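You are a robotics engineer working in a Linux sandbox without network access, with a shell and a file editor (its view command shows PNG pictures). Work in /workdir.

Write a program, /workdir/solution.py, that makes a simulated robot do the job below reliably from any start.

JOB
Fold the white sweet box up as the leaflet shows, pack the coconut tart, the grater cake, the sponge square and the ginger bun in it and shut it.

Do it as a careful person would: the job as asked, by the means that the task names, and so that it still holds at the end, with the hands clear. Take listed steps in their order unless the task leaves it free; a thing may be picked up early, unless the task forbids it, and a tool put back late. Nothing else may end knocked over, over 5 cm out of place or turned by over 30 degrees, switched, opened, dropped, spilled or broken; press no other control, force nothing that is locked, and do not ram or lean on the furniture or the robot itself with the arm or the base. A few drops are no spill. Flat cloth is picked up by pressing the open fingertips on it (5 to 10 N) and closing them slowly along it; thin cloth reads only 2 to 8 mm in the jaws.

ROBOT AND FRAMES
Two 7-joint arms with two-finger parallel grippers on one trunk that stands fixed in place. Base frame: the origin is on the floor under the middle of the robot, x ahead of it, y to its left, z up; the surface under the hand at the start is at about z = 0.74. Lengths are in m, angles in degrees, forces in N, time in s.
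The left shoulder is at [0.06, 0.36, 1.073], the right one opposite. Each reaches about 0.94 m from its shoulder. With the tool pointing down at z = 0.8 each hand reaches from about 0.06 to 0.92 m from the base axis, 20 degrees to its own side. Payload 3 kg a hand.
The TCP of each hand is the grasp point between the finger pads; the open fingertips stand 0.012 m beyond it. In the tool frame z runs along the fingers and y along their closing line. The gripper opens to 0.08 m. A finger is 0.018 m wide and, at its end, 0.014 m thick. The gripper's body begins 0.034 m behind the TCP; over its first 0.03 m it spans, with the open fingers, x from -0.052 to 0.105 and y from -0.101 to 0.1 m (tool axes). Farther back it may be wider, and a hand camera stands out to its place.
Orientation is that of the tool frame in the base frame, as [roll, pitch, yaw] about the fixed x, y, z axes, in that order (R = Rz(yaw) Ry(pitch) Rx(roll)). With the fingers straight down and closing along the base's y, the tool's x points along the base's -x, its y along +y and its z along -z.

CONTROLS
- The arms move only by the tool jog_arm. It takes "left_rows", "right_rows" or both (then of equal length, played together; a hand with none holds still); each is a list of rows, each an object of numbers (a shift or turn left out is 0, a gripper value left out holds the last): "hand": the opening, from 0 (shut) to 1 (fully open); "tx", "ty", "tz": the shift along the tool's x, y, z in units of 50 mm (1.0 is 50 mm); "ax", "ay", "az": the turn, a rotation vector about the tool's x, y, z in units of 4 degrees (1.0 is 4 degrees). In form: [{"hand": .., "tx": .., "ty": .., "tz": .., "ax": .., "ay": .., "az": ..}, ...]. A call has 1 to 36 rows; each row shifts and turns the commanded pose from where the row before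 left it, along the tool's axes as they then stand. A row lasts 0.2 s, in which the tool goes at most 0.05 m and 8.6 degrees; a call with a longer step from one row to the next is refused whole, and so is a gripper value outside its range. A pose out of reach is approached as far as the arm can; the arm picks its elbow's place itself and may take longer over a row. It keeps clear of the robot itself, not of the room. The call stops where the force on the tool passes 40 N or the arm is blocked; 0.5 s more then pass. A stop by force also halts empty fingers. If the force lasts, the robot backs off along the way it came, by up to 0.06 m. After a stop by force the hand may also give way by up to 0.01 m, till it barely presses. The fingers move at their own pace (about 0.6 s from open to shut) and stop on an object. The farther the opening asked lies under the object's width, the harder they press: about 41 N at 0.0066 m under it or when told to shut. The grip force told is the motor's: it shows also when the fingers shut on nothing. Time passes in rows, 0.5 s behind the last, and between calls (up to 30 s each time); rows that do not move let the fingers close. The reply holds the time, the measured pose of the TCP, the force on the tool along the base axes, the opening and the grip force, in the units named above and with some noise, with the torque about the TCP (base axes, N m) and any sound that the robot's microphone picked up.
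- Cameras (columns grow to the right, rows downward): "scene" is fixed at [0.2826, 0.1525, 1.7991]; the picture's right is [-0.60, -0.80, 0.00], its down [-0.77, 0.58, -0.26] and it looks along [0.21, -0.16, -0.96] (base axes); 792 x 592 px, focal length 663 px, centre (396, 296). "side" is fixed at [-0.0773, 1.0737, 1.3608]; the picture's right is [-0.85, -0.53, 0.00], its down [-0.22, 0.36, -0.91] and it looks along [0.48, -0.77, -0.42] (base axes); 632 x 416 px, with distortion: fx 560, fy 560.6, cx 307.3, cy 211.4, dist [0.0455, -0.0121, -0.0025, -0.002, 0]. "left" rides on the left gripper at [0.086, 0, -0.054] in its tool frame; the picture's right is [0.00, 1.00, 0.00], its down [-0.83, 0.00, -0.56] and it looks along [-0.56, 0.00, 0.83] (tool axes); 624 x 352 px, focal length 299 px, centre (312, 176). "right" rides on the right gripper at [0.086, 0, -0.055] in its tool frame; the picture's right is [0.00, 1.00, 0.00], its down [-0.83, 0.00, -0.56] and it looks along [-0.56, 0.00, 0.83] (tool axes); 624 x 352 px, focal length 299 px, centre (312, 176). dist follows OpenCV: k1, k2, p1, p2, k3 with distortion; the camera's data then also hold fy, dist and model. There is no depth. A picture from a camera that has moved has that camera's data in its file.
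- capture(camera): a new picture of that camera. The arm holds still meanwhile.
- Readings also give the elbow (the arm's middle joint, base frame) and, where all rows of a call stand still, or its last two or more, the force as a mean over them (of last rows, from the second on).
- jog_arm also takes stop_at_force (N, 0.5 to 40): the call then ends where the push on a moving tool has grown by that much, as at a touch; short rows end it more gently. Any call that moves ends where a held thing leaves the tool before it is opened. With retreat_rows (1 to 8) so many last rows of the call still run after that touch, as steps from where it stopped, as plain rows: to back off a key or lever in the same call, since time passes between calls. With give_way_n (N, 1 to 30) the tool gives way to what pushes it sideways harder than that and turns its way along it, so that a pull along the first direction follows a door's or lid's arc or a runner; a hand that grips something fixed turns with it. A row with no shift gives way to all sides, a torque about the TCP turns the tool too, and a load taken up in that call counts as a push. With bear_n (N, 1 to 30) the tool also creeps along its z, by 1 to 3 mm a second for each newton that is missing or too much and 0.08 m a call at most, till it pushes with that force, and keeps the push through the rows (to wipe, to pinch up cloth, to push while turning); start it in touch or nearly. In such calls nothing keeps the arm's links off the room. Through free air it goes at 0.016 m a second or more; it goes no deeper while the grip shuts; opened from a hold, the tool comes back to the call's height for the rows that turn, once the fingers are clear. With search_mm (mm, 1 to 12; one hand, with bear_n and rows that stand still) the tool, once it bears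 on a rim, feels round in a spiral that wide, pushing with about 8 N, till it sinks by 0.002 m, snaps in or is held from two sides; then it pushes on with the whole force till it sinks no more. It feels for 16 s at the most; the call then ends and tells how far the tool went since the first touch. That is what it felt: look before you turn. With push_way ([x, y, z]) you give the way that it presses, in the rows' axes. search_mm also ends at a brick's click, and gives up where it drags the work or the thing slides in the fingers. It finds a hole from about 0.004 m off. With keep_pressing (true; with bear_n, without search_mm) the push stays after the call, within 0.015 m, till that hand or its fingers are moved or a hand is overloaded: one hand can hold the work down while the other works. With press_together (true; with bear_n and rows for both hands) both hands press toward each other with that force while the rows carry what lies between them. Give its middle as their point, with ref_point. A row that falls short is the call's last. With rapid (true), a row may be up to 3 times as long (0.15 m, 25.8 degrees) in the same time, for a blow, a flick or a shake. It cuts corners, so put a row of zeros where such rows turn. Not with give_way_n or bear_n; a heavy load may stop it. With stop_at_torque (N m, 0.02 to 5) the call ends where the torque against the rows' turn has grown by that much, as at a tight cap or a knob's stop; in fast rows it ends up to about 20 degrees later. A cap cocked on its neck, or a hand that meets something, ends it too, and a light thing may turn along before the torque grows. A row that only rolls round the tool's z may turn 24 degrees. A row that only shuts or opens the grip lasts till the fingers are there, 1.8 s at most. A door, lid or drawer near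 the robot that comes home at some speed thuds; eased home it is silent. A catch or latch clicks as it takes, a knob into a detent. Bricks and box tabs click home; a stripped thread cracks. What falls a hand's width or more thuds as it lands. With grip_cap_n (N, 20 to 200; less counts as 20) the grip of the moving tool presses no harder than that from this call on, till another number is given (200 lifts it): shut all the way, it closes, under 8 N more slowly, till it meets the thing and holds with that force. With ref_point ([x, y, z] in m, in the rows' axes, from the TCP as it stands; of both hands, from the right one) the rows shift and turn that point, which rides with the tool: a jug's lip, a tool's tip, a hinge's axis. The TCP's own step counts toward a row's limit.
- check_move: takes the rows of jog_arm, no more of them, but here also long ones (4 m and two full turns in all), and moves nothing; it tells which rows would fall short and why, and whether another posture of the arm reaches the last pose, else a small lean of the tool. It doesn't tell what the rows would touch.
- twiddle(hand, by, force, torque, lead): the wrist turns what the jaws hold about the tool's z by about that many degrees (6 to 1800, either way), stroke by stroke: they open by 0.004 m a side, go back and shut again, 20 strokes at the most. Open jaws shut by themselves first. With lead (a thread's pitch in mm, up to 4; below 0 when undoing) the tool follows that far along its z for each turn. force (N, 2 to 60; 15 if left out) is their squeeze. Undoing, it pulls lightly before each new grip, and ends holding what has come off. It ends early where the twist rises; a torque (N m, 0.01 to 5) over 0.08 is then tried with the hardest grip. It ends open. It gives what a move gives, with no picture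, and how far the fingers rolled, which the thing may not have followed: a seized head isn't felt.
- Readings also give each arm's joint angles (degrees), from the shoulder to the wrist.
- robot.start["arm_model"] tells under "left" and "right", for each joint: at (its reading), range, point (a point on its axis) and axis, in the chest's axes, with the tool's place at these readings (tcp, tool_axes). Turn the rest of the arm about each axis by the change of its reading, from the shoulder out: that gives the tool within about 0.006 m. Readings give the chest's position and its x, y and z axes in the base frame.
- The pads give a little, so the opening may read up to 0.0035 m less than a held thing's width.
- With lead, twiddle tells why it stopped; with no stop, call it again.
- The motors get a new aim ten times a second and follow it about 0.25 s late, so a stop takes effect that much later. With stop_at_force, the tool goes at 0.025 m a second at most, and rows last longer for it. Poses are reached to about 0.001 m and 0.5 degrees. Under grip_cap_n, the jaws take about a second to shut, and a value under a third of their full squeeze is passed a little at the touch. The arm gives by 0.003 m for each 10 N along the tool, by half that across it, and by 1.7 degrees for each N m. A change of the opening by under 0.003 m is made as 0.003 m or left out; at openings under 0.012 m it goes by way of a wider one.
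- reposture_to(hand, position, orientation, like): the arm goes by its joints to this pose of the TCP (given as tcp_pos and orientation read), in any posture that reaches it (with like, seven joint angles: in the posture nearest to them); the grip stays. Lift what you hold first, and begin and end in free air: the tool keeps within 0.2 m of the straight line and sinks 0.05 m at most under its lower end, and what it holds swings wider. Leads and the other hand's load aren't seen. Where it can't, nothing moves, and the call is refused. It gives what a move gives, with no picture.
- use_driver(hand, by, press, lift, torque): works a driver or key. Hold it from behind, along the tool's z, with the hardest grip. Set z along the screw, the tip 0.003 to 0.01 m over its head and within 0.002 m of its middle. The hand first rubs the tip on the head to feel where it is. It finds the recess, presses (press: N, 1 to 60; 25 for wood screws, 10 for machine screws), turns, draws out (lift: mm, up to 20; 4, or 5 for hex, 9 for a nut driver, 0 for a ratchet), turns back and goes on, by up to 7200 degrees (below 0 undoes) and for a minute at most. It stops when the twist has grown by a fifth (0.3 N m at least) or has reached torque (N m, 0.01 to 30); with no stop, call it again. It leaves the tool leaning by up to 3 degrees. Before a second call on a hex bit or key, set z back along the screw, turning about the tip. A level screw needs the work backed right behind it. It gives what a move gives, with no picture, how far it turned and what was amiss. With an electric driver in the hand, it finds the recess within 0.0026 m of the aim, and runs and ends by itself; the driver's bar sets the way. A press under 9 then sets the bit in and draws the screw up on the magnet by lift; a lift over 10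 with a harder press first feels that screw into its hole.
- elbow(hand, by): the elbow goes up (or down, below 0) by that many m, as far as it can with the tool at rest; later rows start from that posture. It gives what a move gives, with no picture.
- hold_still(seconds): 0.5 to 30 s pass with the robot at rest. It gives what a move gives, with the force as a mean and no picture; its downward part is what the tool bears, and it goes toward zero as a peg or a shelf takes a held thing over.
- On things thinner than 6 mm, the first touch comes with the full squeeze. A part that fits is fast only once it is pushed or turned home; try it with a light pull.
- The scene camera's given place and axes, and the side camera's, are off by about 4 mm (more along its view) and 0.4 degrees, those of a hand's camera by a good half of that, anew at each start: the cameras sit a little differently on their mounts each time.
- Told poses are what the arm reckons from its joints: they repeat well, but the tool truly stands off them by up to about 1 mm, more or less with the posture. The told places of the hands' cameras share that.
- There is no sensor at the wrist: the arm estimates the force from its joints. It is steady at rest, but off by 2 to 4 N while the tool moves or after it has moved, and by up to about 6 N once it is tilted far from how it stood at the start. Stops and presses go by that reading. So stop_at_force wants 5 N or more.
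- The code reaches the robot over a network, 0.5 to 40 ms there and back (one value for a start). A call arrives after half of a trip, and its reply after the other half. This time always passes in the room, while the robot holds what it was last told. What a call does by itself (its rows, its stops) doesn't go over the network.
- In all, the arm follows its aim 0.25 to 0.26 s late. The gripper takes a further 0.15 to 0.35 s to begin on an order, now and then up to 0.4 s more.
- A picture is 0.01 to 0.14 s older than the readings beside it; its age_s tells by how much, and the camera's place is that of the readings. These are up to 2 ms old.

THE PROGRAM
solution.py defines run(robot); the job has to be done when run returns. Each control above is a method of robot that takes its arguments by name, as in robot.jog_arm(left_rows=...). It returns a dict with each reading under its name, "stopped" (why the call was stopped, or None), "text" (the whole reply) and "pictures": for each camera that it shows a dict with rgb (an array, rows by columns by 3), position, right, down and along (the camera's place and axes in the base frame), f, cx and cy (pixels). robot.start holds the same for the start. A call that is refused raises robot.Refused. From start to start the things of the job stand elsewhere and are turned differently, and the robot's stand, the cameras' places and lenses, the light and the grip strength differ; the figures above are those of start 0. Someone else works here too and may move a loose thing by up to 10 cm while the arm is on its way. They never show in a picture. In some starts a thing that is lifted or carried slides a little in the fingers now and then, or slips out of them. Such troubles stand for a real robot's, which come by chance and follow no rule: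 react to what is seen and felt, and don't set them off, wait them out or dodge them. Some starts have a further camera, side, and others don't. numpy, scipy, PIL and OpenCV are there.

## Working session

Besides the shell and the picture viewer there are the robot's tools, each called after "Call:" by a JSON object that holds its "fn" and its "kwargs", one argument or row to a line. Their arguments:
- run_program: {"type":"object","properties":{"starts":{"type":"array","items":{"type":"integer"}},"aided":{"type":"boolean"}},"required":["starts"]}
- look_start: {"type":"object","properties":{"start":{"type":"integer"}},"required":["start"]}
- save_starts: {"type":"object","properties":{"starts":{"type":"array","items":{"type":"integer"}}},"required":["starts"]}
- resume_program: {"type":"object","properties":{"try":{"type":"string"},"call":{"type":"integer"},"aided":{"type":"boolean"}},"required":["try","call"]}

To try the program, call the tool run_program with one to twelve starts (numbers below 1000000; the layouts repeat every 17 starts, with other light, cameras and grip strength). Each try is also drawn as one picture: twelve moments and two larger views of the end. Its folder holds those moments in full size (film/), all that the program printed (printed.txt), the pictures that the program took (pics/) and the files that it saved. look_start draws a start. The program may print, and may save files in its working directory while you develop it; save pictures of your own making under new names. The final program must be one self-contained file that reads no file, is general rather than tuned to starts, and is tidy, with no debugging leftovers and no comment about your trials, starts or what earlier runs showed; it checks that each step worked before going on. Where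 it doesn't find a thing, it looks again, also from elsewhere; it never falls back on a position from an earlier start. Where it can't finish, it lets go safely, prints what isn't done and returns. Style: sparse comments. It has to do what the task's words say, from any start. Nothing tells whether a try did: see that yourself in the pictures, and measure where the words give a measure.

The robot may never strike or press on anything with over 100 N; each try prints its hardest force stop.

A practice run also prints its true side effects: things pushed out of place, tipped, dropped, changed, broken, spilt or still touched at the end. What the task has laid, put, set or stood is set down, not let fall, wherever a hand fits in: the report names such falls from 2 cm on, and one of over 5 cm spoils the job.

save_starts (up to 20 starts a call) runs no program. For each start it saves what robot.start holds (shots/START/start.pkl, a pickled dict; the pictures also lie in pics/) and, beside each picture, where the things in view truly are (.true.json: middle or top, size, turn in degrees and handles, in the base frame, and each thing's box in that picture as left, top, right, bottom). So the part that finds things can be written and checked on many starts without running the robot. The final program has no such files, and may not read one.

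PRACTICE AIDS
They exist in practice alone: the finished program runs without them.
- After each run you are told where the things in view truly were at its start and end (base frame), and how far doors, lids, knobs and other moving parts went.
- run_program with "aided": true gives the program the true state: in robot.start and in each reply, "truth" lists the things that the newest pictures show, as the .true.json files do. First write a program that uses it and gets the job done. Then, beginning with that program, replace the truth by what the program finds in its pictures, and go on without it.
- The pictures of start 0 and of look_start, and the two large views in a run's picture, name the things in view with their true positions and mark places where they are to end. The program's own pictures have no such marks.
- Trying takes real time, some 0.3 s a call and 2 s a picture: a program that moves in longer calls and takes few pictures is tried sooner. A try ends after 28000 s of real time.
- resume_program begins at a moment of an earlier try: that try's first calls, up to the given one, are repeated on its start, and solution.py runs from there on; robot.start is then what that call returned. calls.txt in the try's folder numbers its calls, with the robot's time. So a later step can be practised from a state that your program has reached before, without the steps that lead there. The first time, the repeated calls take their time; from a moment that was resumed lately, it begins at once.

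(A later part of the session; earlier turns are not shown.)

View /tmp/m.png

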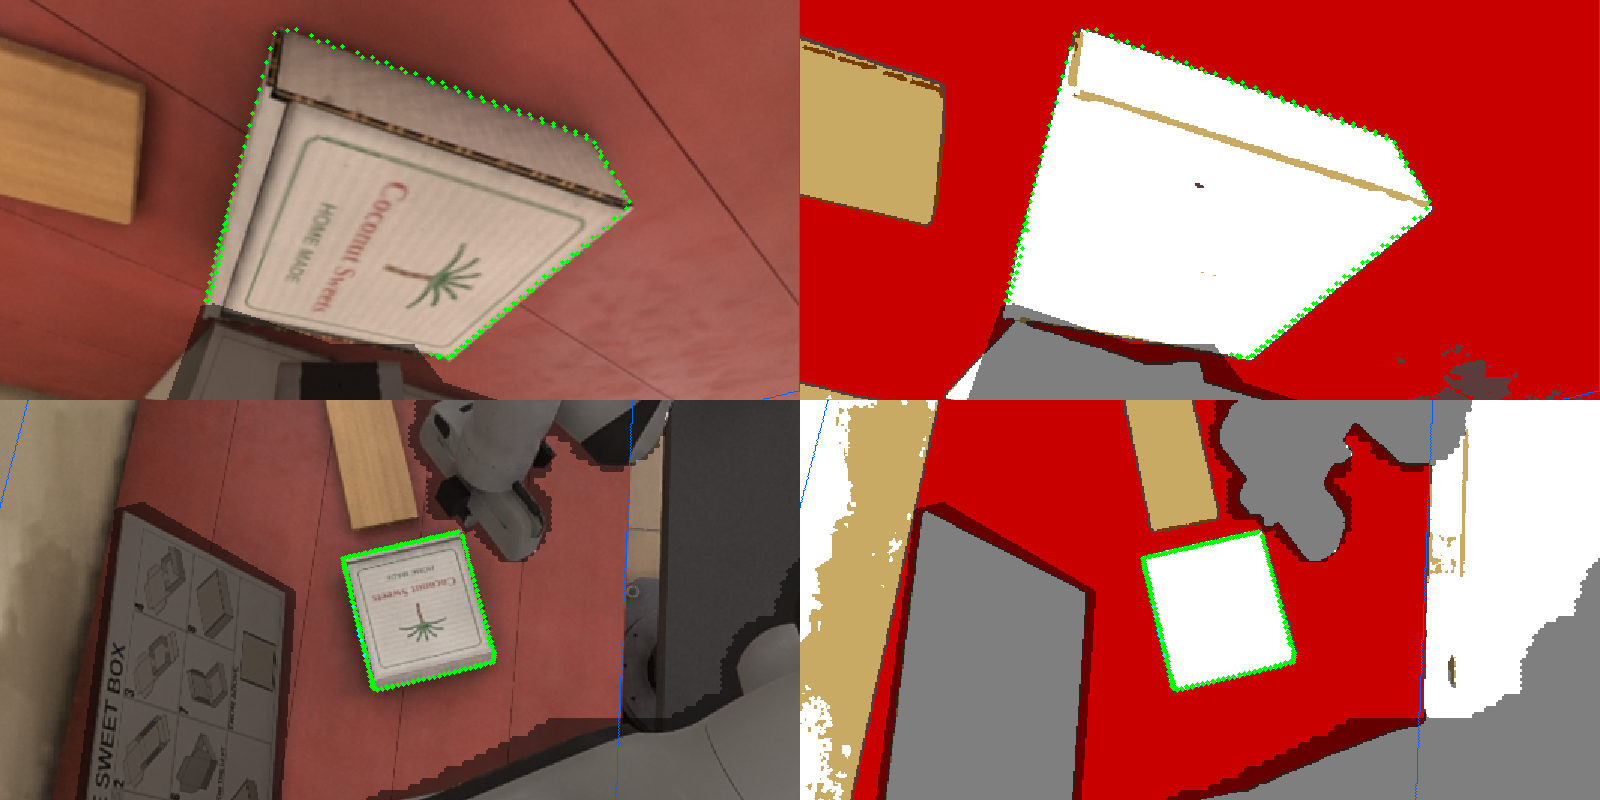

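```bash
cd /workdir && wc -l src/*.py && cat mk.sh && cat src/d_steps.py
```

```text
   474 src/a_core.py
    84 src/b_box.py
   403 src/c_sight.py
    38 src/cal.py
    46 src/cal2.py
    51 src/chain.py
     6 src/cr.py
  1145 src/d_steps.py
    79 src/dbg.py
     4 src/e_run.py
     6 src/ed.py
     8 src/ends.py
    21 src/es.py
    26 src/et.py
    11 src/inj.py
    49 src/off.py
    15 src/plan_pic.py
    37 src/sim.py
    10 src/sv.py
    17 src/t_all.py
     9 src/t_survey.py
    19 src/t_x.py
    26 src/t_x_grip.py
    20 src/vf.py
    14 src/vl.py
    16 src/vs.py
  2634 total
#!/bin/sh
cd /workdir/src
if [ "$1" = final ]; then cat a_core.py b_box.py c_sight.py d_steps.py e_run.py | grep -v '#D$' | grep -v '^ *self\.st(' ; else cat a_core.py b_box.py c_sight.py d_steps.py dbg.py $1.py; fi > ../solution.py


# ---------------------------------------------------------------- poses on the box
# A "ways" function gives the variants of one hand's job: for each key, the poses that it has to pass.

def gaze(point, yaw, distance, lean=0.0):
    """The pose from which the hand's camera looks at a point, facing yaw."""
    return at(point, LENS + distance * V(-0.56, 0, 0.83), tool(yaw, lean))


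def foot(u, v, z, R, width=0):
    """The pose with the lowest corner of the fingertips at height z and their middle over (u, v)."""
    drop = 9 * abs(R[2, 0]) + (width / 2 + 14) * abs(R[2, 1])
    return at((u, v, z + drop), (0, 0, 12), R)


LOW_CARRY = 58


def raised(pose, z=LOW_CARRY):
    return V(*pose[0][:2], z), pose[1]


def from_above(*poses, height=70):
    return [moved(poses[0], dz=height), *poses]


def hold_ways(places, yaws, leans, width=70, z=3):
    """Ways to press the card down with the fingertips."""
    return {(u, v, yaw, lean, roll): from_above(foot(u, v, z, tool(yaw, lean, roll), width))
            for u, v in places for yaw in yaws for lean, roll in leans}


class Crease:
    """A crease on the table at (u, v), whose panel lies toward yaw when flat; roll turns the hand round."""

    def __init__(self, u, v, yaw, length, roll=0):
        self.point, self.axes, self.length, self.roll = V(u, v, 1.5), Rz(yaw), length, roll

    def pose(self, out, up, lean, across=0.0, depth=12.0):
        """The jaws close across the crease; (out, up) is where the point (across, depth) of the tool goes."""
        lean = Ry(lean)
        p = V(out, 0, up) - lean @ V(across, 0, -depth)
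        return self.point + self.axes @ p, self.axes @ lean @ tool(-90, 0, self.roll)

    def pad(self, a, squeeze):
        """The outer pad of the open jaws pressing on the panel's edge."""
        return self.pose(self.length * cosd(a) + 1.5 * sind(a) - squeeze, self.length * sind(a) - 3.5, 3, 37)

    def bite(self, a, lean, depth):
        """The panel's edge between the jaws, which need not lie along it."""
        slant = abs(90 - lean - a)
        r = self.length - (depth + 3 * sind(slant)) / cosd(slant) / 2
        return self.pose(r * cosd(a), r * sind(a), lean, 0, 12 - depth / 2)

    def pinch(self, a, depth=11):
        return moved(self.bite(a, 90 - a, depth), dz=2)

    def lay(self, a, lean, push, width, r):
        """The outer fingertip on the back of a panel that is bent far over."""
        return self.pose(r * cosd(a) + 1.5 * sind(a), r * sind(a) - 1.5 * cosd(a) - push, lean, width / 2)


ROLLS = (0, 180)


def side(s, roll, v=0):
    return Crease(81.5 * s, v, 90 - 90 * s, 48.5, roll)


def front_end(roll):
    return Crease(0, -135.5, -90, 52.5, roll)


def front_wall(roll, v, z, across=0.0, lean=0.0):
    return Crease(0, 0, -90, 0, roll).pose(-v, z - 1.5, lean, across)


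def flap(roll):
    return Crease(0, 298, 90, 40, roll)


def wing(s, roll):
    return Crease(77 * s, 235, 90 - 90 * s, 41, roll)


def stroke_ways():
    return {r: from_above(c.pad(0, -6), c.pad(0, 7), c.pad(50, 2)) for r in ROLLS for c in [side(1, r, 25)]}


def flip_ways(s):
    return {(r, top): from_above(c.bite(22, 22, 11), c.pinch(70), c.pinch(top))
            for top in (122, 110) for r in ROLLS for c in [side(s, r)]}


def tilted(crease, a):
    """The far side is held upright and lifted, so that the base turns up about the near side's crease."""
    return moved(crease.pinch(90), 163 * (cosd(a) - 1), 0, 163 * sind(a))


def tilt_ways():
    return {r: from_above(c.pinch(70), c.pinch(90), tilted(c, 46)) for r in ROLLS for c in [side(1, r, 22)]}


def overfold_pose(s, yaw, a):
    """The shut fingers push a side far over."""
    u = 81.5 + (14 if yaw % 180 else 9) + 39 * cosd(a) + 1.5 * sind(a)
    return V(s * u, 10, 13.5 + 39 * sind(a) - 1.5 * cosd(a)), tool(yaw)


def overfold_ways(s, start=75):
    return {yaw: from_above(moved(way[0], 32 * s, 0, -6), *way)
            for yaw in (90, -90, 0, 180) for way in [[overfold_pose(s, yaw, a) for a in (start, 110, 166)]]}


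EAR_TOP = {1: 158, -1: 108}


def ear_pose(s, e, roll, a, upright=86, lift=0):
    """The jaws, from above, on the ear at side s and end e."""
    name = f'{SIDES[s]} {ENDS[e]} ear'
    grasp = astride(s * (109 + e + lift), e * (129.5 + 4 * e), 90 - 90 * s, roll)
    return riding(name, {SIDES[s] + ' side': upright, name: a}, grasp)


def ear_ways(s, e, a=-5, side_angle=86):
    """The hand leans with a side that has sagged, or else stands it up."""
    return {(r, up): [ear_pose(s, e, r, a, up, 60)] + [ear_pose(s, e, r, b, up) for b in (a, 75, EAR_TOP[e])]
            for up in (min(side_angle, 86), 86) for r in (90, -90)}


def end_pose(roll, front, top, inner, depth):
    """The jaws on the end of the front wall's strip."""
    angles = {'front': front, 'top': top, 'inner': inner}
    return moved(riding('inner', angles, astride(0, depth - 188, -90, roll + 90)), dz=1)


# the angles of the front, top and inner creases that the held strip is led through, and the depth of the grip
FLIPPED, TOP_SET, WALL_SET, EASED = V(0, 68, 0, 11), V(0, 145, -38, 11), V(76, 34, 0, 25), V(44, 46, 0, 25)


def front_ways():
    return {r: from_above(c.pad(0, -5), c.pad(0, 7), c.bite(25, 22, 11),
                          *[end_pose(r, *angles) for angles in (FLIPPED, TOP_SET, WALL_SET)])
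            for r in ROLLS for c in [front_end(r)]}


# the front wall's angle and the bend of the strip beyond it, as the strip is pushed over
ROLL_OVER = [(30, 60), (46, 72), (60, 84), (72, 94)]
# the place (v, z) of the outer fingertip, the opening and the lean, as the strip is hooked down
HOOK_DOWN = [(-102, 45, 46, 14), (-94, 42, 38, 17), (-89, 39, 31, 18), (-89, 33, 30, 12), (-89, 27, 30, 5)]


def roll_pose(roll, front, bend):
    """The back of the inner finger on the strip's end."""
    top = min(bend - 14, 90)
    _, v, z = spot_on('inner', {'front': front, 'top': top, 'inner': bend - top}, 0, -180, 0)
    return front_wall(roll, v - 14 * (front + bend < 180), z, -26)


def hook_pose(roll, v, z, width, lean):
    """The outer finger holds the wall up while the inner one takes the strip down."""
    return front_wall(roll, v, z, width / 2, lean)


def roll_ways(front=35, bend=51):
    return {r: from_above(moved(roll_pose(r, front, bend), dv=-16), roll_pose(r, *ROLL_OVER[-1]),
                          hook_pose(r, *HOOK_DOWN[2]), front_wall(r, -83.5, 5), height=45) for r in ROLLS}


def gather_ways():
    """Ways for the outer finger to stand the wall up again when its strip has sprung back."""
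    return {r: from_above(hook_pose(r, -130, 33, 76, 10), hook_pose(r, -90, 40, 76, 12),
                          front_wall(r, -83.5, 5), height=45) for r in ROLLS}


def tipped(pose, a, lift=0.0):
    """The pose when the tray is tipped about its front edge."""
    return moved(about(pose, (0, -88, 0), Rx(a)), dz=lift)


def tray_ways(tip=30):
    """Ways to hold the tray by its front wall."""
    return {(r, lean): from_above(g, tipped(g, tip, tip), g) for lean in (0, 20) for r in ROLLS
            for g in [about(front_wall(r, -83.5, 27.5), (0, -83.5, 40), Ry(-lean))]}


UPRIGHT = V(86, 4, -14)


def flap_pose(roll, back, lid, bend, tip=0, out=0):
    """The jaws on the flap."""
    grasp = astride(0, 323 + out, 90, roll + 90)
    return tipped(riding('flap', {'back': back, 'lid': lid, 'flap': bend}, grasp), tip, tip)


def flap_ways(back=-3, lid=0, bend=0, tip=30):
    return {r: [flap_pose(r, back, lid, bend, tip, 50), flap_pose(r, back, lid, bend, tip), flap_pose(r, *UPRIGHT),
                c.pinch(70, 15), c.pinch(122, 15), c.pose(-30, 5, 0)] for r in ROLLS for c in [flap(r)]}


def wing_ways(s):
    return {r: [c.pose(35, 130, 0), c.pinch(70, 15), c.pinch(122, 15)] for r in ROLLS for c in [wing(s, r)]}


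def behind(total, tip=0):
    """The shut fingers on the outside of the lid, which stands at the angle `total` to the base."""
    R = tool(90, np.interp(total + tip, (35, 55, 90, 130, 180), (55, 45, 30, 22, 8)))
    lid = np.interp(total, (0, 40, 90, 140, 180), (0, 8, 20, 50, 90))
    r = np.interp(total, (0, 90, 140, 180), (130, 148, 140, 135))
    p, P = tipped(riding('lid', {'back': total - lid, 'lid': lid}, (V(0, 135.5 + r, 0), np.eye(3))), tip, tip)
    return at(p - 9 * abs(P[:, 2] @ R[:, 0]) * P[:, 2], (0, 0, 12), R)


def raise_ways(start, tip, top):
    first = behind(start, tip)
    return {0: [moved(first, dv=75, dz=30), first, behind(start + 25, tip), behind(70), behind(top)]}


def rim_ways():
    return {0: from_above(at((0, -88, 51), (0, 0, 12), tool(-90, 35, 180)))}


def cheek(s, back, lid, u, lean):
    """A corner of the shut fingertips on a wing, at the distance u from the middle."""
    R = tool(90 - 102 * s, lean, 180)
    corner = np.sign(R.T @ V(-s, -0.01, 0)) * V(9, 14, 0) + V(0, 0, 12)
    return at(spot_on('lid', {'back': back, 'lid': lid}, s * u, 263.5, 23.5), corner, R)


LID_PATH = [(62, 28), (75, 36), (82, 46), (86, 58), (88, 72), (89, 77)]


def cheek_ways(s, back=43, lid=17):
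    return {lean: from_above(cheek(s, back, lid, 115, lean), cheek(s, back, lid, 77, lean), cheek(s, 80, 40, 77, lean),
                             cheek(s, 88, 72, 77, lean), height=40) for lean in (22, 15)}


def lid_press(lid, yaw):
    return at(spot_on('lid', {'back': 90, 'lid': lid}, 0, 270.5, 0), (0, 0, 12), tool(yaw))


def press_ways(lid=67):
    return {yaw: from_above(lid_press(lid, yaw), lid_press(90, yaw), height=55) for yaw in (0, 180, 90, -90)}


def place_ways():
    return {yaw: [(V(u, 36, z), tool(yaw + 90 * (u < 0))) for u in (34, -34) for z in (110, 23)] for yaw in [45]}


# stage: (the hand that holds, its ways, the ways of each job of the other hand)
PAIRS = {'stroke': ('right', hold_ways([(-45, -45)], (225, 250, 200), [(25, 180), (35, 180)]), stroke_ways()),
         'tilt': ('right', hold_ways([(-104, -45)], (225, 200), [(25, 180)], 0), tilt_ways()),
         'back': ('right', hold_ways([(0, -174)], [-90], [(10, 0), (5, 180)]),
                  *[ways for s in SIDES for ways in (overfold_ways(s), ear_ways(s, 1))]),
         'front': ('left', hold_ways([(0, 126)], [90], [(18, 180), (25, 0)]),
                   ear_ways(1, -1), ear_ways(-1, -1), front_ways(), roll_ways()),
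         'lid': ('right', tray_ways(), flap_ways(), wing_ways(1), wing_ways(-1), raise_ways(-22, 30, 100)),
         'bend': ('right', rim_ways(), raise_ways(20, 0, 135)),
         'shut': ('right', cheek_ways(-1), cheek_ways(1))}
SINGLES = {'far flip': (flip_ways(1), HANDS), 'near flip': (flip_ways(-1), HANDS), 'pack': (place_ways(), ['right'])}


# ---------------------------------------------------------------- handling the card

class Hands(Eyes):
    """Moves that several steps share."""

    def peek(self, hands, point, yaws, distance=330, leans=(0, 20, -12)):
        """Bring a hand's camera to bear on a point of the work frame, with the fingers out of its way."""
        ways = {(yaw, lean): [gaze(point, yaw, distance, lean)] for yaw in yaws for lean in leans}
        hand = self.start(self.choose(ways, hands))
        if self.width(hand) < 60:
            self.grip(hand, 76)
        return hand

    def arrive(self, plan):
        """Go to the plan's first pose and look again from there; a held box may also be checked by the other cameras."""
        hand = self.start(plan, busy=self.holder is not None)
        try:
            shift = self.look(hand, self.holder or 'scene')
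        except Trouble:
            if not self.holder:
                raise
            shift = self.look(self.holder, 'scene')
        if shift > 20:
            raise Trouble('the box has been moved')
        return hand

    def begin(self, ways):
        """Choose a way for a job of the free hand, or of either, and go there; gives the hand and the way's key."""
        plan = self.choose(ways, [OTHER[self.holder]], True) if self.holder else self.choose(ways)
        return self.arrive(plan), plan.key

    def pair(self, stage):
        return self.choose_pair(*PAIRS[stage], together=stage == 'shut')

    def hold_down(self, stage, width=70, depth=8):
        plan = self.pair(stage)[0]
        hand = self.arrive(plan)
        self.grip(hand, width)
        self.go(hand, moved(plan.poses[-1], dz=6))
        self.holder = hand
        self.go(hand, moved(plan.poses[-1], dz=-depth), step=3)
        self.st('hold', hand)  #D
        if self.lag(hand)[2] < depth / 3:
            raise Trouble('the fingers do not bear on the card')

    def seize(self, hand, pose, thickness=2, opening=32, back=35):
        """Come in along the fingers and shut them on the card."""
        self.go(hand, (pose[0] - back * pose[1][:, 2], pose[1]), width=opening)
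        self.wait(0.5)
        self.go(hand, pose, step=15)
        self.grip(hand, 0)
        self.st('seize', hand)  #D
        self.feel(hand, thickness)

    def feel(self, hand, thickness=2, slant=2.5):
        if not thickness - 1.2 < self.width(hand) < thickness + slant:
            raise Trouble('the card is not in the jaws')

    def let_go(self, hand, height=70):
        """Free the hand from the card and lift it."""
        if 1 < self.width(hand) < 20:
            self.grip(hand, self.width(hand) + 20)
        elif self.pose(hand)[0][2] > 280:
            return
        p, R = self.pose(hand)
        p = p - 22 * R[:, 2]
        for rise, step in ((0, 6), (height - 20, 40)):
            with suppress(OutOfReach):
                self.go(hand, (p + V(0, 0, rise), R), step=step)
        self.holder = None if hand == self.holder else self.holder

    def withdraw(self):
        """Let go of everything and put both arms aside."""
        for hand in sorted(HANDS, key=lambda hand: hand == self.holder):
            self.let_go(hand)
        self.holder = None
        self.park_both()

    def all_round(self):
        """Let go, and take pictures of the box from above and from either end."""
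        self.withdraw()
        views = self.views('scene')
        for hand, yaws in zip(HANDS, ((-40, -70), (50, 20))):
            with suppress(Trouble):
                views += self.views(self.peek([hand], (0, 40, 20), yaws, 400))
        return views

    def check(self, name, low, high, *cameras, loose=(), views=None):
        """Look at a crease that has been worked; it has to rest between two angles."""
< truncated lines 384-864 >
...ked = ['back', 'lid', 'flap']
        back, lid, bend = (self.angles[name] for name in self.worked)
        tip = max(0, 30 - back - lid)
        back -= tip / 10
        hand, roll = self.begin(flap_ways(back, lid, bend, tip))
        crease = flap(roll)
        self.tip(0, tip)
        self.seize(hand, flap_pose(roll, back, lid, bend, tip), opening=76, back=50)
        steps, start = span(0, 1, 0.05), V(back, lid, bend)
        self.move({self.holder: [tipped(self.grasp, tip * (1 - t), tip * (1 - t)) for t in steps],
                   hand: [flap_pose(roll, *(start + (UPRIGHT - start) * t), tip * (1 - t)) for t in steps]}, step=20)
        self.wait(1)
        self.st('back up', *HANDS)  #D
        self.feel(hand)
        self.go(hand, *[flap_pose(roll, *(UPRIGHT * (1 - t) + V(0, 0, 70 * t))) for t in steps[:-1]], step=20)
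        self.go(hand, crease.pinch(70, 15), step=6)
        self.swing(hand, crease, 70, 122, 15)
        self.st('122', *HANDS)  #D
        self.feel(hand)
        self.shift(hand, dz=-4, step=3)
        self.go(hand, crease.lay(124, -32, 3, 8, 25), width=8, step=3)
        self.go(hand, crease.lay(132, -31, 4, 8, 28), crease.lay(142, -26, 5, 8, 29), step=3)
        self.go(hand, crease.lay(150, -12, 5, 16, 29), *[crease.lay(a, 0, 4, 16, 29) for a in span(150, 170, 6)],
                width=16, step=4)
        self.wait(4)
        self.st('flat', hand)  #D
        self.go(hand, *[crease.lay(a, 0, 0, 16, 29) for a in span(170, 135, 12)], step=6)
        self.shift(hand, dz=100, step=15)
        for name, a in (('flap', 100), ('back', 4), ('lid', 0)):
            self.expect(name, a, 4)
        self.check('flap', 88, 125, hand, 'scene')

    def fold_wing(self, s):
        """With the tray tipped the wing is off the table; the jaws close on it as the tray comes down."""
        name = SIDES[s] + ' wing'
        self.worked = [name]
        hand, roll = self.begin(wing_ways(s))
        crease = wing(s, roll)
        pinch = crease.pinch(70, 15)
        self.grip(hand, 50)
        self.tip(0, 12)
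        self.go(hand, moved(pinch, 16 * s, 0, 70), moved(pinch, 16 * s), step=15)
        self.go(hand, moved(pinch, 8 * s), step=4)
        self.go(hand, moved(pinch, 4 * s), width=28, step=3)
        self.st('half', hand)  #D
        self.move({self.holder: [self.grasp], hand: [pinch]}, step=6, turn=4, widths={hand: 0})
        self.wait(0.5)
        self.st('down', *HANDS)  #D
        self.feel(hand)
        self.expect(name, self.bend(hand, crease, 70, 122, 15))
        self.check(name, 58, 100, hand, 'scene')

    def raise_lid(self, top):
        """Push the lid up from behind, let its creases take a set and ease it back."""
        self.worked = ['back', 'lid']
        total = self.angles['back'] + self.angles['lid']
        tip = 30 if total < 22 else 0
        start = total - 22 if tip else total - 12
        ways = raise_ways(start, tip, top)
        hand, _ = self.begin(ways)
        self.grip(hand, 0)
        if tip:
            self.tip(0, tip)
        self.go(hand, behind(start, tip), step=20)
        self.go(hand, *[behind(a, tip) for a in span(start, total + 8, 5)], step=15)
        if tip:
            self.move({self.holder: [tipped(self.grasp, t, t) for t in span(tip, 0, 4)],
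                       hand: [behind(total + 45 - t * 37 / tip, t) for t in span(tip, 0, 4)]}, step=15)
        self.go(hand, *[behind(a) for a in span(total + 8 + 37 * bool(tip), top, 6)], step=15)
        self.wait(4)
        self.st('raised', *HANDS)  #D
        rest = 0.75 * top - 38
        self.go(hand, *[behind(a) for a in span(top, rest - 10, 6)], step=15)
        self.shift(hand, dv=75, dz=30)
        self.expect('back', 0.75 * rest, 6)
        self.expect('lid', 0.25 * rest, 6)
        self.check('back', 15, 90, 'scene', hand, self.holder, loose=['lid'])

    def bend_lid(self):
        self.make_room(SHUT_SPOT, 'bend', 'pack', 'shut')
        plan = self.pair('bend')[0]
        hand = self.arrive(plan)
        self.grip(hand, 40)
        self.go(hand, moved(plan.poses[1], dz=6))
        self.holder = hand
        self.go(hand, moved(plan.poses[1], dz=-4), step=3)
        self.st('rim', hand)  #D
        self.raise_lid(135)
        self.let_go(hand)
        self.make_room(SHUT_SPOT, 'shut', 'pack')
        self.make_room(SHUT_SPOT, 'pack', 'shut')

    def grasps(self, name):
        """The yaws at which the open fingers come down round a sweet clear of the other sweets and of the walls."""
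        point, turn = self.sweets[name]
        others, gaps = [self.things[other] for other in self.sweets if other != name], {}
        for yaw in turn + np.arange(0, 360, 45 if SWEETS[name][1] is BROWN else 90):
            tips = point + grid((-9, 9), (-48, -34, 34, 48), [12]) @ Rz(yaw).T
            beyond = (np.abs((tips - self.origin) @ self.axes)[:, :2] - (81.5, 84)).max(1)
            gaps[yaw - self.spot[2]] = min(block_gap(tips, others).min(), np.abs(beyond).min() - 3)
        return [yaw for yaw, gap in gaps.items() if gap > min(max(gaps.values()) - 1, 6)]

    def pack_way(self, name, grasp, lean, place):
        """The poses that take a sweet to its place, low but for a hop over the wall; `grasp` is squared to its sides."""
        point, turn = self.sweets[name]
        u, v, z = self.local((point, np.eye(3)))[0]
        if SWEETS[name][1] is not BROWN:
            grasp += (turn - self.spot[2] - grasp + 45) % 90 - 45
        here, there = foot(u, v, z + 5 - lean / 10, tool(grasp, lean)), (V(*SWEETS[name][3], 20), tool(place))
        outside = [p for p in np.linspace(there[0], here[0], 40) if np.abs(p[:2]).max() > 138]
        gate = (outside[0], there[1]) if outside else here
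        hop = LOW_CARRY if self.in_box(point) else 80
        return [raised(here, 110), here, raised(here), raised(gate), raised(gate, hop), raised(there, hop), there]

    def pack_ways(self, name):
        """Ways to pack a sweet; the camera keeps off the lid."""
        inside, (u, v) = self.in_box(self.sweets[name][0]), SWEETS[name][3]
        places = [yaw for yaw in ((45, 225) if u * v > 0 else (135, -45)) if v < 0 or sind(yaw) > 0]
        grasps = [yaw for yaw in self.grasps(name) if not inside or sind(yaw) > -0.1]
        return {(grasp, lean, place): self.pack_way(name, grasp, lean, place)
                for lean in ((0,) if inside else (0, 20)) for grasp in grasps for place in places}

    def locate(self, name):
        """Find a sweet, from ever more places; the board and the other sweets may have been moved too."""
        self.things.pop(name, None)
        self.park_both()
        views = self.views(*CAMERAS)
        self.find_board(views)
        for other in set(self.sweets) - self.packed:
            self.find_sweet(views, other)
        for hand, y in (('right', -200), ('left', 200), ('right', 100)):
            if self.find_sweet(views, name):
                return
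            self.overlook(hand, 600, y, 450)
            views = self.views(hand)
        if not self.find_sweet(views, name):
            raise Trouble(f'the {name} was not found')

    def stays(self, hand, name, limit):
        """Look whether a sweet is still where it was."""
        was = self.sweets.pop(name)[0]
        return self.find_sweet(self.views(hand), name, was) and np.linalg.norm(self.sweets[name][0] - was) < limit

    def in_place(self, name):
        point = self.local((self.sweets[name][0], np.eye(3)))[0]
        return np.linalg.norm(point[:2] - SWEETS[name][3]) < 12

    def pack(self, name):
        """Look at a sweet from above and again from close by, then take it; two like looks from above also do."""
        before, laid = np.inf, False
        for _ in range(7):
            if name not in self.sweets:
                self.locate(name)
            if laid and self.in_place(name):
                return self.packed.add(name)
            plan = self.choose(self.pack_ways(name), near=('board', *SWEETS))
            hand = self.start(plan)
            self.grip(hand, 68)
            if self.stays(hand, name, 12):
                log(self.n, 'sweet', self.sweet_error(name))  #D
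                point, (above, *way) = self.sweets[name][0], self.pack_way(name, *plan.key)
                self.go(hand, above, moved(way[0], dz=24), step=18)
                if self.stays(hand, name, 6) or np.linalg.norm(point - before) < 4:
                    self.transfer(hand, name, *way)
                    laid = True
                else:
                    self.go(hand, above)
                before = point
        raise Trouble(f'the {name} does not stay put')

    def transfer(self, hand, name, grasp, lifted, gate, hop, over, place):
        """Take a sweet to its place and look whether it is there; if that is cut short, put it back."""
        self.go(hand, grasp, step=12)
        self.sweets.pop(name, None)
        home, self.laden = self.world(grasp), hand
        try:
            self.take(hand, name)
            self.go(hand, lifted, step=15)
            self.go(hand, gate, step=30)
            self.keep(hand, name)
            if self.look(*CAMERAS) > 20:
                raise Trouble('the box has been moved')
            self.go(hand, gate, hop, over, raised(over), step=22)
            self.keep(hand, name)
            self.go(hand, moved(place, dz=8), step=18)
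            self.go(hand, moved(place, dz=0.5), step=3)
            self.st('placed', hand)  #D
        except Trouble:
            if self.squeeze(hand) > 0.3:
                home = self.local(home)
                self.go(hand, raised(self.pose(hand), 80), raised(home, 80), home, step=15)
            raise
        finally:
            self.laden = None
            self.grip(hand, self.width(hand) + 14)
            self.go(hand, raised(self.pose(hand), 110), step=20)
        self.find_sweet(self.views(hand), name, self.world(place)[0])
        name in self.sweets and log(self.n, 'sweet', self.sweet_error(name))  #D

    def squeeze(self, hand):
        """The grip's force, as a mean of some readings."""
        return np.mean([self.call('hold_still', seconds=0.5)[hand + '_grip_force'] for _ in range(3)])

    def take(self, hand, name):
        """Close the jaws bit by bit till they hold the sweet too lightly to dent it."""
        for width in SWEETS[name][2]:
            self.grip(hand, width)
            self.wait(0.7)
            force = self.squeeze(hand)
            log(self.n, 'take', width, self.width(hand), force)  #D
            if force > 0.5 and width < 50:
                break
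        self.keep(hand, name)

    def keep(self, hand, name):
        force = self.squeeze(hand)
        log(self.n, 'keep', self.width(hand), force)  #D
        if force < 0.3:
            raise Trouble(f'the {name} is not between the jaws')

    def fold_lid_in(self):
        """Both hands press the wings in and take the lid down till the wings are inside the walls."""
        self.worked = ['back', 'lid', *WINGS]
        self.make_room(SHUT_SPOT, 'shut')
        self.park_both()
        self.peek(HANDS, (0, 130, 70), (20, -20, 50), 380)
        self.look(*CAMERAS, loose=['back', 'lid'])
        back, lid = self.angles['back'], self.angles['lid']
        plans = self.choose_pair('right', cheek_ways(-1, back, lid), cheek_ways(1, back, lid), together=True)
        self.start(plans[0])
        self.start(plans[1], True)
        if self.look(*CAMERAS) > 20:
            raise Trouble('the box has been moved')

        def both(stages, **pace):
            ways = {plan.hand: [cheek(s, *stage, plan.key) for stage in stages] for s, plan in zip((-1, 1), plans)}
            self.move(ways, **pace)

        back, lid = self.angles['back'], self.angles['lid']
        both([(back, lid, 115)], widths=dict.fromkeys(HANDS, 0), step=15)
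        both([(back, lid, 96)], step=10)
        both([(back, lid, 77.5)], step=3)
        self.st('squeezed', *HANDS)  #D
        for stage in LID_PATH:
            if sum(stage) > back + lid + 8:
                both([(*stage, 77.5)], step=8)
                self.st('path', *HANDS)  #D
        self.wait(6)
        self.st('set', *HANDS)  #D
        both([(*LID_PATH[-1], 100)], step=5)
        self.move({hand: [moved(self.pose(hand), dz=70)] for hand in HANDS})
        for name, a in (('back', 90), ('lid', 67), ('far wing', 90), ('near wing', 90)):
            self.expect(name, a)
        self.check('lid', 52, 180, loose=['back', *WINGS], views=self.all_round())
        if min(self.angles[name] for name in WINGS) < 76:
            raise Trouble('a wing is outside its wall')

    def shut_lid(self):
        lid = min(self.angles['lid'], 85)
        hand, yaw = self.begin(press_ways(lid))
        self.grip(hand, 0)
        self.go(hand, moved(lid_press(lid, yaw), dz=12), step=20)
        self.go(hand, *[lid_press(a, yaw) for a in span(lid - 4, 91.5, 4)], step=3)
        self.wait(4)
        self.st('pressed', hand)  #D
        self.shift(hand, dz=80)
        self.expect('lid', 90)
        self.expect('flap', 92)
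        self.check('lid', 84, 180, self.peek(HANDS, (0, -30, 40), (20, 40, 0, -20, 160), 240, (-25, -15)), 'scene')

    def steps(self):
        return {'finding the blank': [self.survey],
                **{f'folding the {name} side': [self.fold_side, s] for s, name in SIDES.items()},
                'folding the back ears': [self.fold_back_corners],
                'rolling the front wall over': [self.fold_front],
                'folding the back wall, the flap and the wings': [self.fold_lid_parts],
                'bending the lid': [self.bend_lid],
                **{f'packing the {name}': [self.pack, name] for name in SWEETS},
                'tucking the wings in': [self.fold_lid_in],
                'shutting the lid': [self.shut_lid]}

    def recover(self):
        """Let go, and find out how things stand now."""
        if self.done:
            self.look(views=self.all_round(), loose=self.worked)
        else:
            self.withdraw()

    def attempt(self, label, step, *args):
        """Try a step till it is done, or till it has failed some times at the same point."""
        failures = []
        while failures.count(len(self.done)) < TRIES:
            try:
                if failures:
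                    self.recover()
                self.once(step, *args)
                return True
            except Trouble as trouble:
                print(f'While {label}: {trouble}')
                log(self.n, 'TROUBLE', trouble)  #D
                self.st('halt', *HANDS)  #D
                failures.append(len(self.done))
        return False

    def work(self):
        steps = self.steps()
        for label, step in list(steps.items()):
            if not self.attempt(label, *step):
                break
            del steps[label]
        with suppress(Trouble):
            self.withdraw()
        print('Not done: ' + '; '.join(steps) if steps else 'Done.')
```

```bash
cd /workdir && sed -n 378,640p src/d_steps.py
```

```text
        self.go(hand, crease.pad(4, -3), step=2)
        self.st('prelude', hand)  #D
        squeeze = self.drag(hand, crease, top, push)
        self.wait(1.5)
        self.st('stroke', hand)  #D
        held = self.last[hand + '_grip_force'] > 1.2
        self.go(hand, crease.pad(top, min(squeeze, 1)), crease.pad(top * 0.7, -1), crease.pad(top * 0.4, -7), step=6)
        self.shift(hand, dz=50)
        return held

    def flip(self, hand, crease, a):
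        """Shut the jaws on a slightly raised panel and lift, so that it turns up between them."""
        lean = min(22, a) if a < 45 else max(90 - a, -20)
        depth = min(11, (crease.length * sind(a) - 1.5 - 14 * sind(lean)) / cosd(lean))
        self.grip(hand, 34)
        self.go(hand, moved(crease.bite(a, lean, depth), dz=8))
        self.go(hand, crease.bite(a, lean, depth), step=3)
        self.grip(hand, 0)
        self.st('shut', hand)  #D
        self.go(hand, *[moved(crease.bite(b, lean, depth), dz=1) for b in span(a - 1, 90 - lean, 10)], step=6)
        self.wait(0.5)
        self.st('flip', hand)  #D
        self.feel(hand, slant=8)
        return 90 - lean, depth

    def swing(self, hand, crease, a, b, depth=11):
        self.go(hand, *[crease.pinch(c, depth) for c in span(a - 0.1, b, 5)], step=8, turn=5)

    def bend(self, hand, crease, a, top, depth=11):
        """Bend a held panel over, let the crease take a set and ease the panel back; gives its likely angle."""
        self.swing(hand, crease, a, top, depth)
        self.wait(4)
        self.st('bent', hand)  #D
        self.feel(hand, slant=8)
        self.swing(hand, crease, top, 0.6 * top, depth)
        self.let_go(hand)
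        return 0.59 * top - 3

    # ------------------------------------------------------------ finding room on the table

    def clearance(self, spot, overhang=15):
        """How far the box would be there from other things, and from hanging too far over the table's edge."""
        P = np.vstack([(C + np.roll(C, 1, 0) * t) / (1 + t) for C in corners(self.angles).values() for t in (0, 0.5, 2)])
        P = V(*spot[:2], self.table) + P @ Rz(spot[2]).T
        others = self.blocks(but=('tray', 'lid', *self.packed))
        x, low, high = self.top
        to_edge = min(P[:, 0].min() - x, P[:, 1].min() - low, high - P[:, 1].max())
        return min(block_gap(P, others).min(), overhang + to_edge)

    def room(self, spot, stages):
        """The least room that the arms would have for some stages with the box there; failing ones go to the front."""
        here, self.spot = self.spot, V(*spot)
        try:
            least = np.inf
            for stage in list(stages):
                least = min(least, (self.pair(stage)[0] if stage in PAIRS else self.choose(*SINGLES[stage])).room)
            return least
        except Trouble:
            stages.insert(0, stages.pop(stages.index(stage)))
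            return 0
        finally:
            self.spot = here

    def slide_path(self, spot):
        """Spots on a way to another that keeps off other things, or None."""
        least = min(self.clearance(self.spot), 12) - 3
        for via in ((self.spot + spot) / 2, V(*spot[:2], self.spot[2]), V(*self.spot[:2], spot[2]),
                    V(self.spot[0], spot[1], self.spot[2]), V(spot[0], *self.spot[1:])):
            way = [a + (b - a) * t for a, b in ((self.spot, via), (via, spot)) for t in (0.25, 0.5, 0.75, 1)]
            if min(map(self.clearance, way)) > least:
                return way
        return None

    def along(self, pose, spot):
        """Where a pose ends up when it goes with the box to another spot."""
        return self.local((V(*spot[:2], self.table) + Rz(spot[2]) @ pose[0], Rz(spot[2]) @ pose[1]))

    def make_room(self, best, *stages):
        """Move the box, if need be, to where the arms can do the first of the stages, and if possible all."""
        def fine(spot, stages, margin):
            return self.clearance(spot) > margin - 8 and self.room(spot, stages) > margin

        if fine(self.spot, [stages[0]], 10):
            return
        spots = V(*best) + grid(np.arange(-160, 101, 32), np.arange(-105, 211, 35), np.arange(-36, 37, 12))
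        from_best, from_here = (np.linalg.norm((spots - s) * (1, 1, 3), axis=1) for s in (best, self.spot))
        spots = spots[np.argsort(from_best + 0.2 * from_here)]
        spots = [spot for spot in spots if self.clearance(spot) > 12][:90]
        for wanted, margin, count in ((list(stages), 15, 20), ([stages[0]], 15, 45), ([stages[0]], 3, 90)):
            if margin < 10 and fine(self.spot, wanted, margin):
                return
            for spot in spots[:count]:
                if fine(spot, wanted, margin) and self.carry(spot):
                    return
        if self.room(self.spot, [stages[0]]) <= 0:
            raise Trouble('there is no room to go on')

    def carry(self, spot):
        """Slide the box to a spot by a side, or by its front wall once that is made; False if there is no way."""
        way, walled = self.slide_path(spot), self.angles['front'] > 80
        if walled:
            handles = {key: (poses[1], tipped(poses[1], 3, 3)) for key, poses in tray_ways().items()}
        else:
            handles = {(s, r): (g, moved(g, dz=1.5)) for s in SIDES for a in [self.angles[SIDES[s] + ' side']] if a > 50
                       for r in ROLLS for g in [side(s, r, 40).pinch(a, 14)]}
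        try:
            plan = way and self.choose({key: from_above(g) + [self.along(up, s) for s in way[1::2]]
                                        for key, (g, up) in handles.items()})
        except Trouble:
            return False
        if not plan:
            return False
        log(self.n, 'carry', self.spot, spot)  #D
        hand, (g, up) = self.arrive(plan), handles[plan.key]
        self.seize(hand, g, 9 if walled else 2)
        self.go(hand, up, *[self.along(up, s) for s in way], self.along(g, spot), step=14, turn=3)
        self.spot = V(*spot)
        self.note_box()
        self.let_go(hand)
        self.look(hand, 'scene')
        return True

    def nudge(self):
        """Push the flat blank by an edge to where its far side can be folded."""
        stages, least = ['far flip', 'stroke'], min(self.clearance(self.spot, 200), 12) - 3
        for reach in (30, 55, 80, 110, 150):
            for yaw, edge in ((0, (130, 65)), (-90, (0, -191)), (180, (-130, 65)), (90, (0, 338))):
                d = Rz(yaw)[:, 0]
                spot = self.spot - reach * self.axes @ d
                if self.clearance(spot, 130) < least or self.room(spot, stages) < 15:
                    continue
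                push = {(lean, r): [foot(*(edge + d[:2] * (9 + k)), z, tool(yaw, lean, r), 76)
                                    for k, z in ((10, 70), (10, 5), (10, 0), (-reach, 0))]
                        for lean in (0, -12) for r in ROLLS}
                try:
                    plan = self.choose(push)
                except Trouble:
                    continue
                log(self.n, 'nudge', yaw, reach)  #D
                hand = self.arrive(plan)
                self.grip(hand, 76)
                self.go(hand, plan.poses[1])
                self.go(hand, plan.poses[2], step=3)
                self.go(hand, plan.poses[3], step=6)
                self.st('nudged', hand)  #D
                self.spot = self.spot - reach * self.axes @ d
                self.go(hand, moved(self.pose(hand), *(5 * d[:2]), 5), moved(self.pose(hand), dz=70))
                return self.look(hand, 'scene')


# ---------------------------------------------------------------- the job

# where both arms reach best: for the tray's walls, for the lid, and for shutting
TRAY_SPOT, LID_SPOT, SHUT_SPOT = (560, 200, 4), (575, 195, 2), (560, 120, 20)
TRIES = 4


class Job(Hands):
    def __init__(self, robot):
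        super().__init__(robot)
        self.done, self.packed, self.worked = set(), set(), ()
        self.outlooks = cycle([(560, 250, -150), (640, 380, -60), (520, 130, -300)])

    def once(self, step, *args):
        if (step.__name__, *args) not in self.done:
            log(self.n, '==', step.__name__, *args, 't=%.0f' % self.last['t'])  #D
            step(*args)
            self.done.add((step.__name__, *args))
            self.worked, self.barred = (), {hand: [] for hand in HANDS}

    def overlook(self, hand, x, y, distance):
        """Bring a hand's camera high over a place on the table."""
        self.start(self.choose({0: [self.local(gaze((x, y, self.table), 0, distance, 18))]}, [hand]))

    def survey(self):
        """Find the table, what stands on it and the blank; each further look is from other places."""
        self.park_both()
        views = [self.view('scene')]
        for x, *ys in islice(self.outlooks, 2):
            for hand, y in zip(HANDS, ys):
                self.overlook(hand, x, y, 500)
            views += [self.view(hand) for hand in HANDS]
            self.find_top(views)
            if self.find_leaflet(views) & self.find_board(views):
                break
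        self.search_box(self.blind(views), (self.top[0] - 20, 800), (-100, 500), (-75, 75))
        self.note_box()
        close = views[:1]
        for hand, v in zip(HANDS, (140, -140)):
            for yaws in ((-80, -55, -30), (0, 25), (80, 55, 110)):
                with suppress(Trouble):
                    plan = self.choose({(yaw, lean): [gaze((80, v, 0), yaw, d, lean) for d in (330, 150)]
                                        for yaw in yaws for lean in (0, 20, -12)}, [hand])
                    close.append(self.view(self.start(plan)))
                    self.go(hand, plan.poses[1])
                    close.append(self.view(hand))
                    self.go(hand, plan.poses[0])
        if self.fit(self.blind(close)) < 0.7:
            raise Trouble('the blank was not found')
        self.learn(1)
        self.doubt = dict.fromkeys(CREASES, 0.7)
        self.note_box()
        for name in SWEETS:
            self.find_sweet(views, name)

    def lift_far_side(self):
        if self.room(self.spot, ['far flip', 'stroke']) < 8:
            self.nudge()
        self.hold_down('stroke')
        hand, roll = self.begin(stroke_ways())
        for push in (4.4, 5.4, 3.2, 6, 4.8):
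            held = self.stroke(hand, side(1, roll, 25), 53, push)
            self.expect('far side', 22 if held else 4)
            self.look(hand, self.holder, loose=['far side'])
            if self.angles['far side'] > 14:
                return self.let_go(self.holder)
        raise Trouble('the far side slips off the pad')

    def fold_side(self, s):
        name = SIDES[s] + ' side'
        self.worked = ['far side', name]
        if self.angles[name] < 12:
            self.lift_far_side() if s > 0 else self.lift_near_side()
        hand, (roll, top) = self.begin(flip_ways(s))
        a, depth = self.flip(hand, side(s, roll), self.angles[name])
        self.expect(name, self.bend(hand, side(s, roll), a, top, depth))
        self.check(name, 52, 100, hand, 'scene')

    def lift_near_side(self):
        self.make_room(TRAY_SPOT, 'tilt', 'near flip', 'back', 'front', 'lid')
        self.hold_down('tilt', 0)
        hand, roll = self.begin(tilt_ways())
        crease = side(1, roll, 22)
        self.seize(hand, crease.pinch(70), opening=40)
        self.swing(hand, crease, 70, 90)
        self.go(hand, *[tilted(crease, t) for t in span(0, 48, 8)], step=10)
        self.wait(3)
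        self.st('tilt', *HANDS)  #D
        self.feel(hand)
        self.go(hand, *[tilted(crease, t) for t in span(48, 24, 8)], step=15)
        holder = self.holder
        self.shift(holder, dz=30, step=6)
        self.shift(holder, -30, -60, 50)
        self.holder = None
        self.go(hand, tilted(crease, 12), tilted(crease, 2), step=15)
        self.go(hand, tilted(crease, 0), step=3)
        self.swing(hand, crease, 90, 70)
        self.let_go(hand)
        self.expect('near side', 20)
        self.check('near side', 12, 45, *CAMERAS)
        self.make_room(TRAY_SPOT, 'near flip', 'back', 'front', 'lid')

    def fold_back_corners(self):
        self.make_room(TRAY_SPOT, 'back', 'front', 'lid')
        self.hold_down('back', 78, 9)
        for s in SIDES:
            self.once(self.overfold_side, s)
        for s in SIDES:
            self.once(self.fold_ear, s, 1)
        self.let_go(self.holder)

    def overfold_side(self, s):
        """Push a side so far over that it rests upright."""
```

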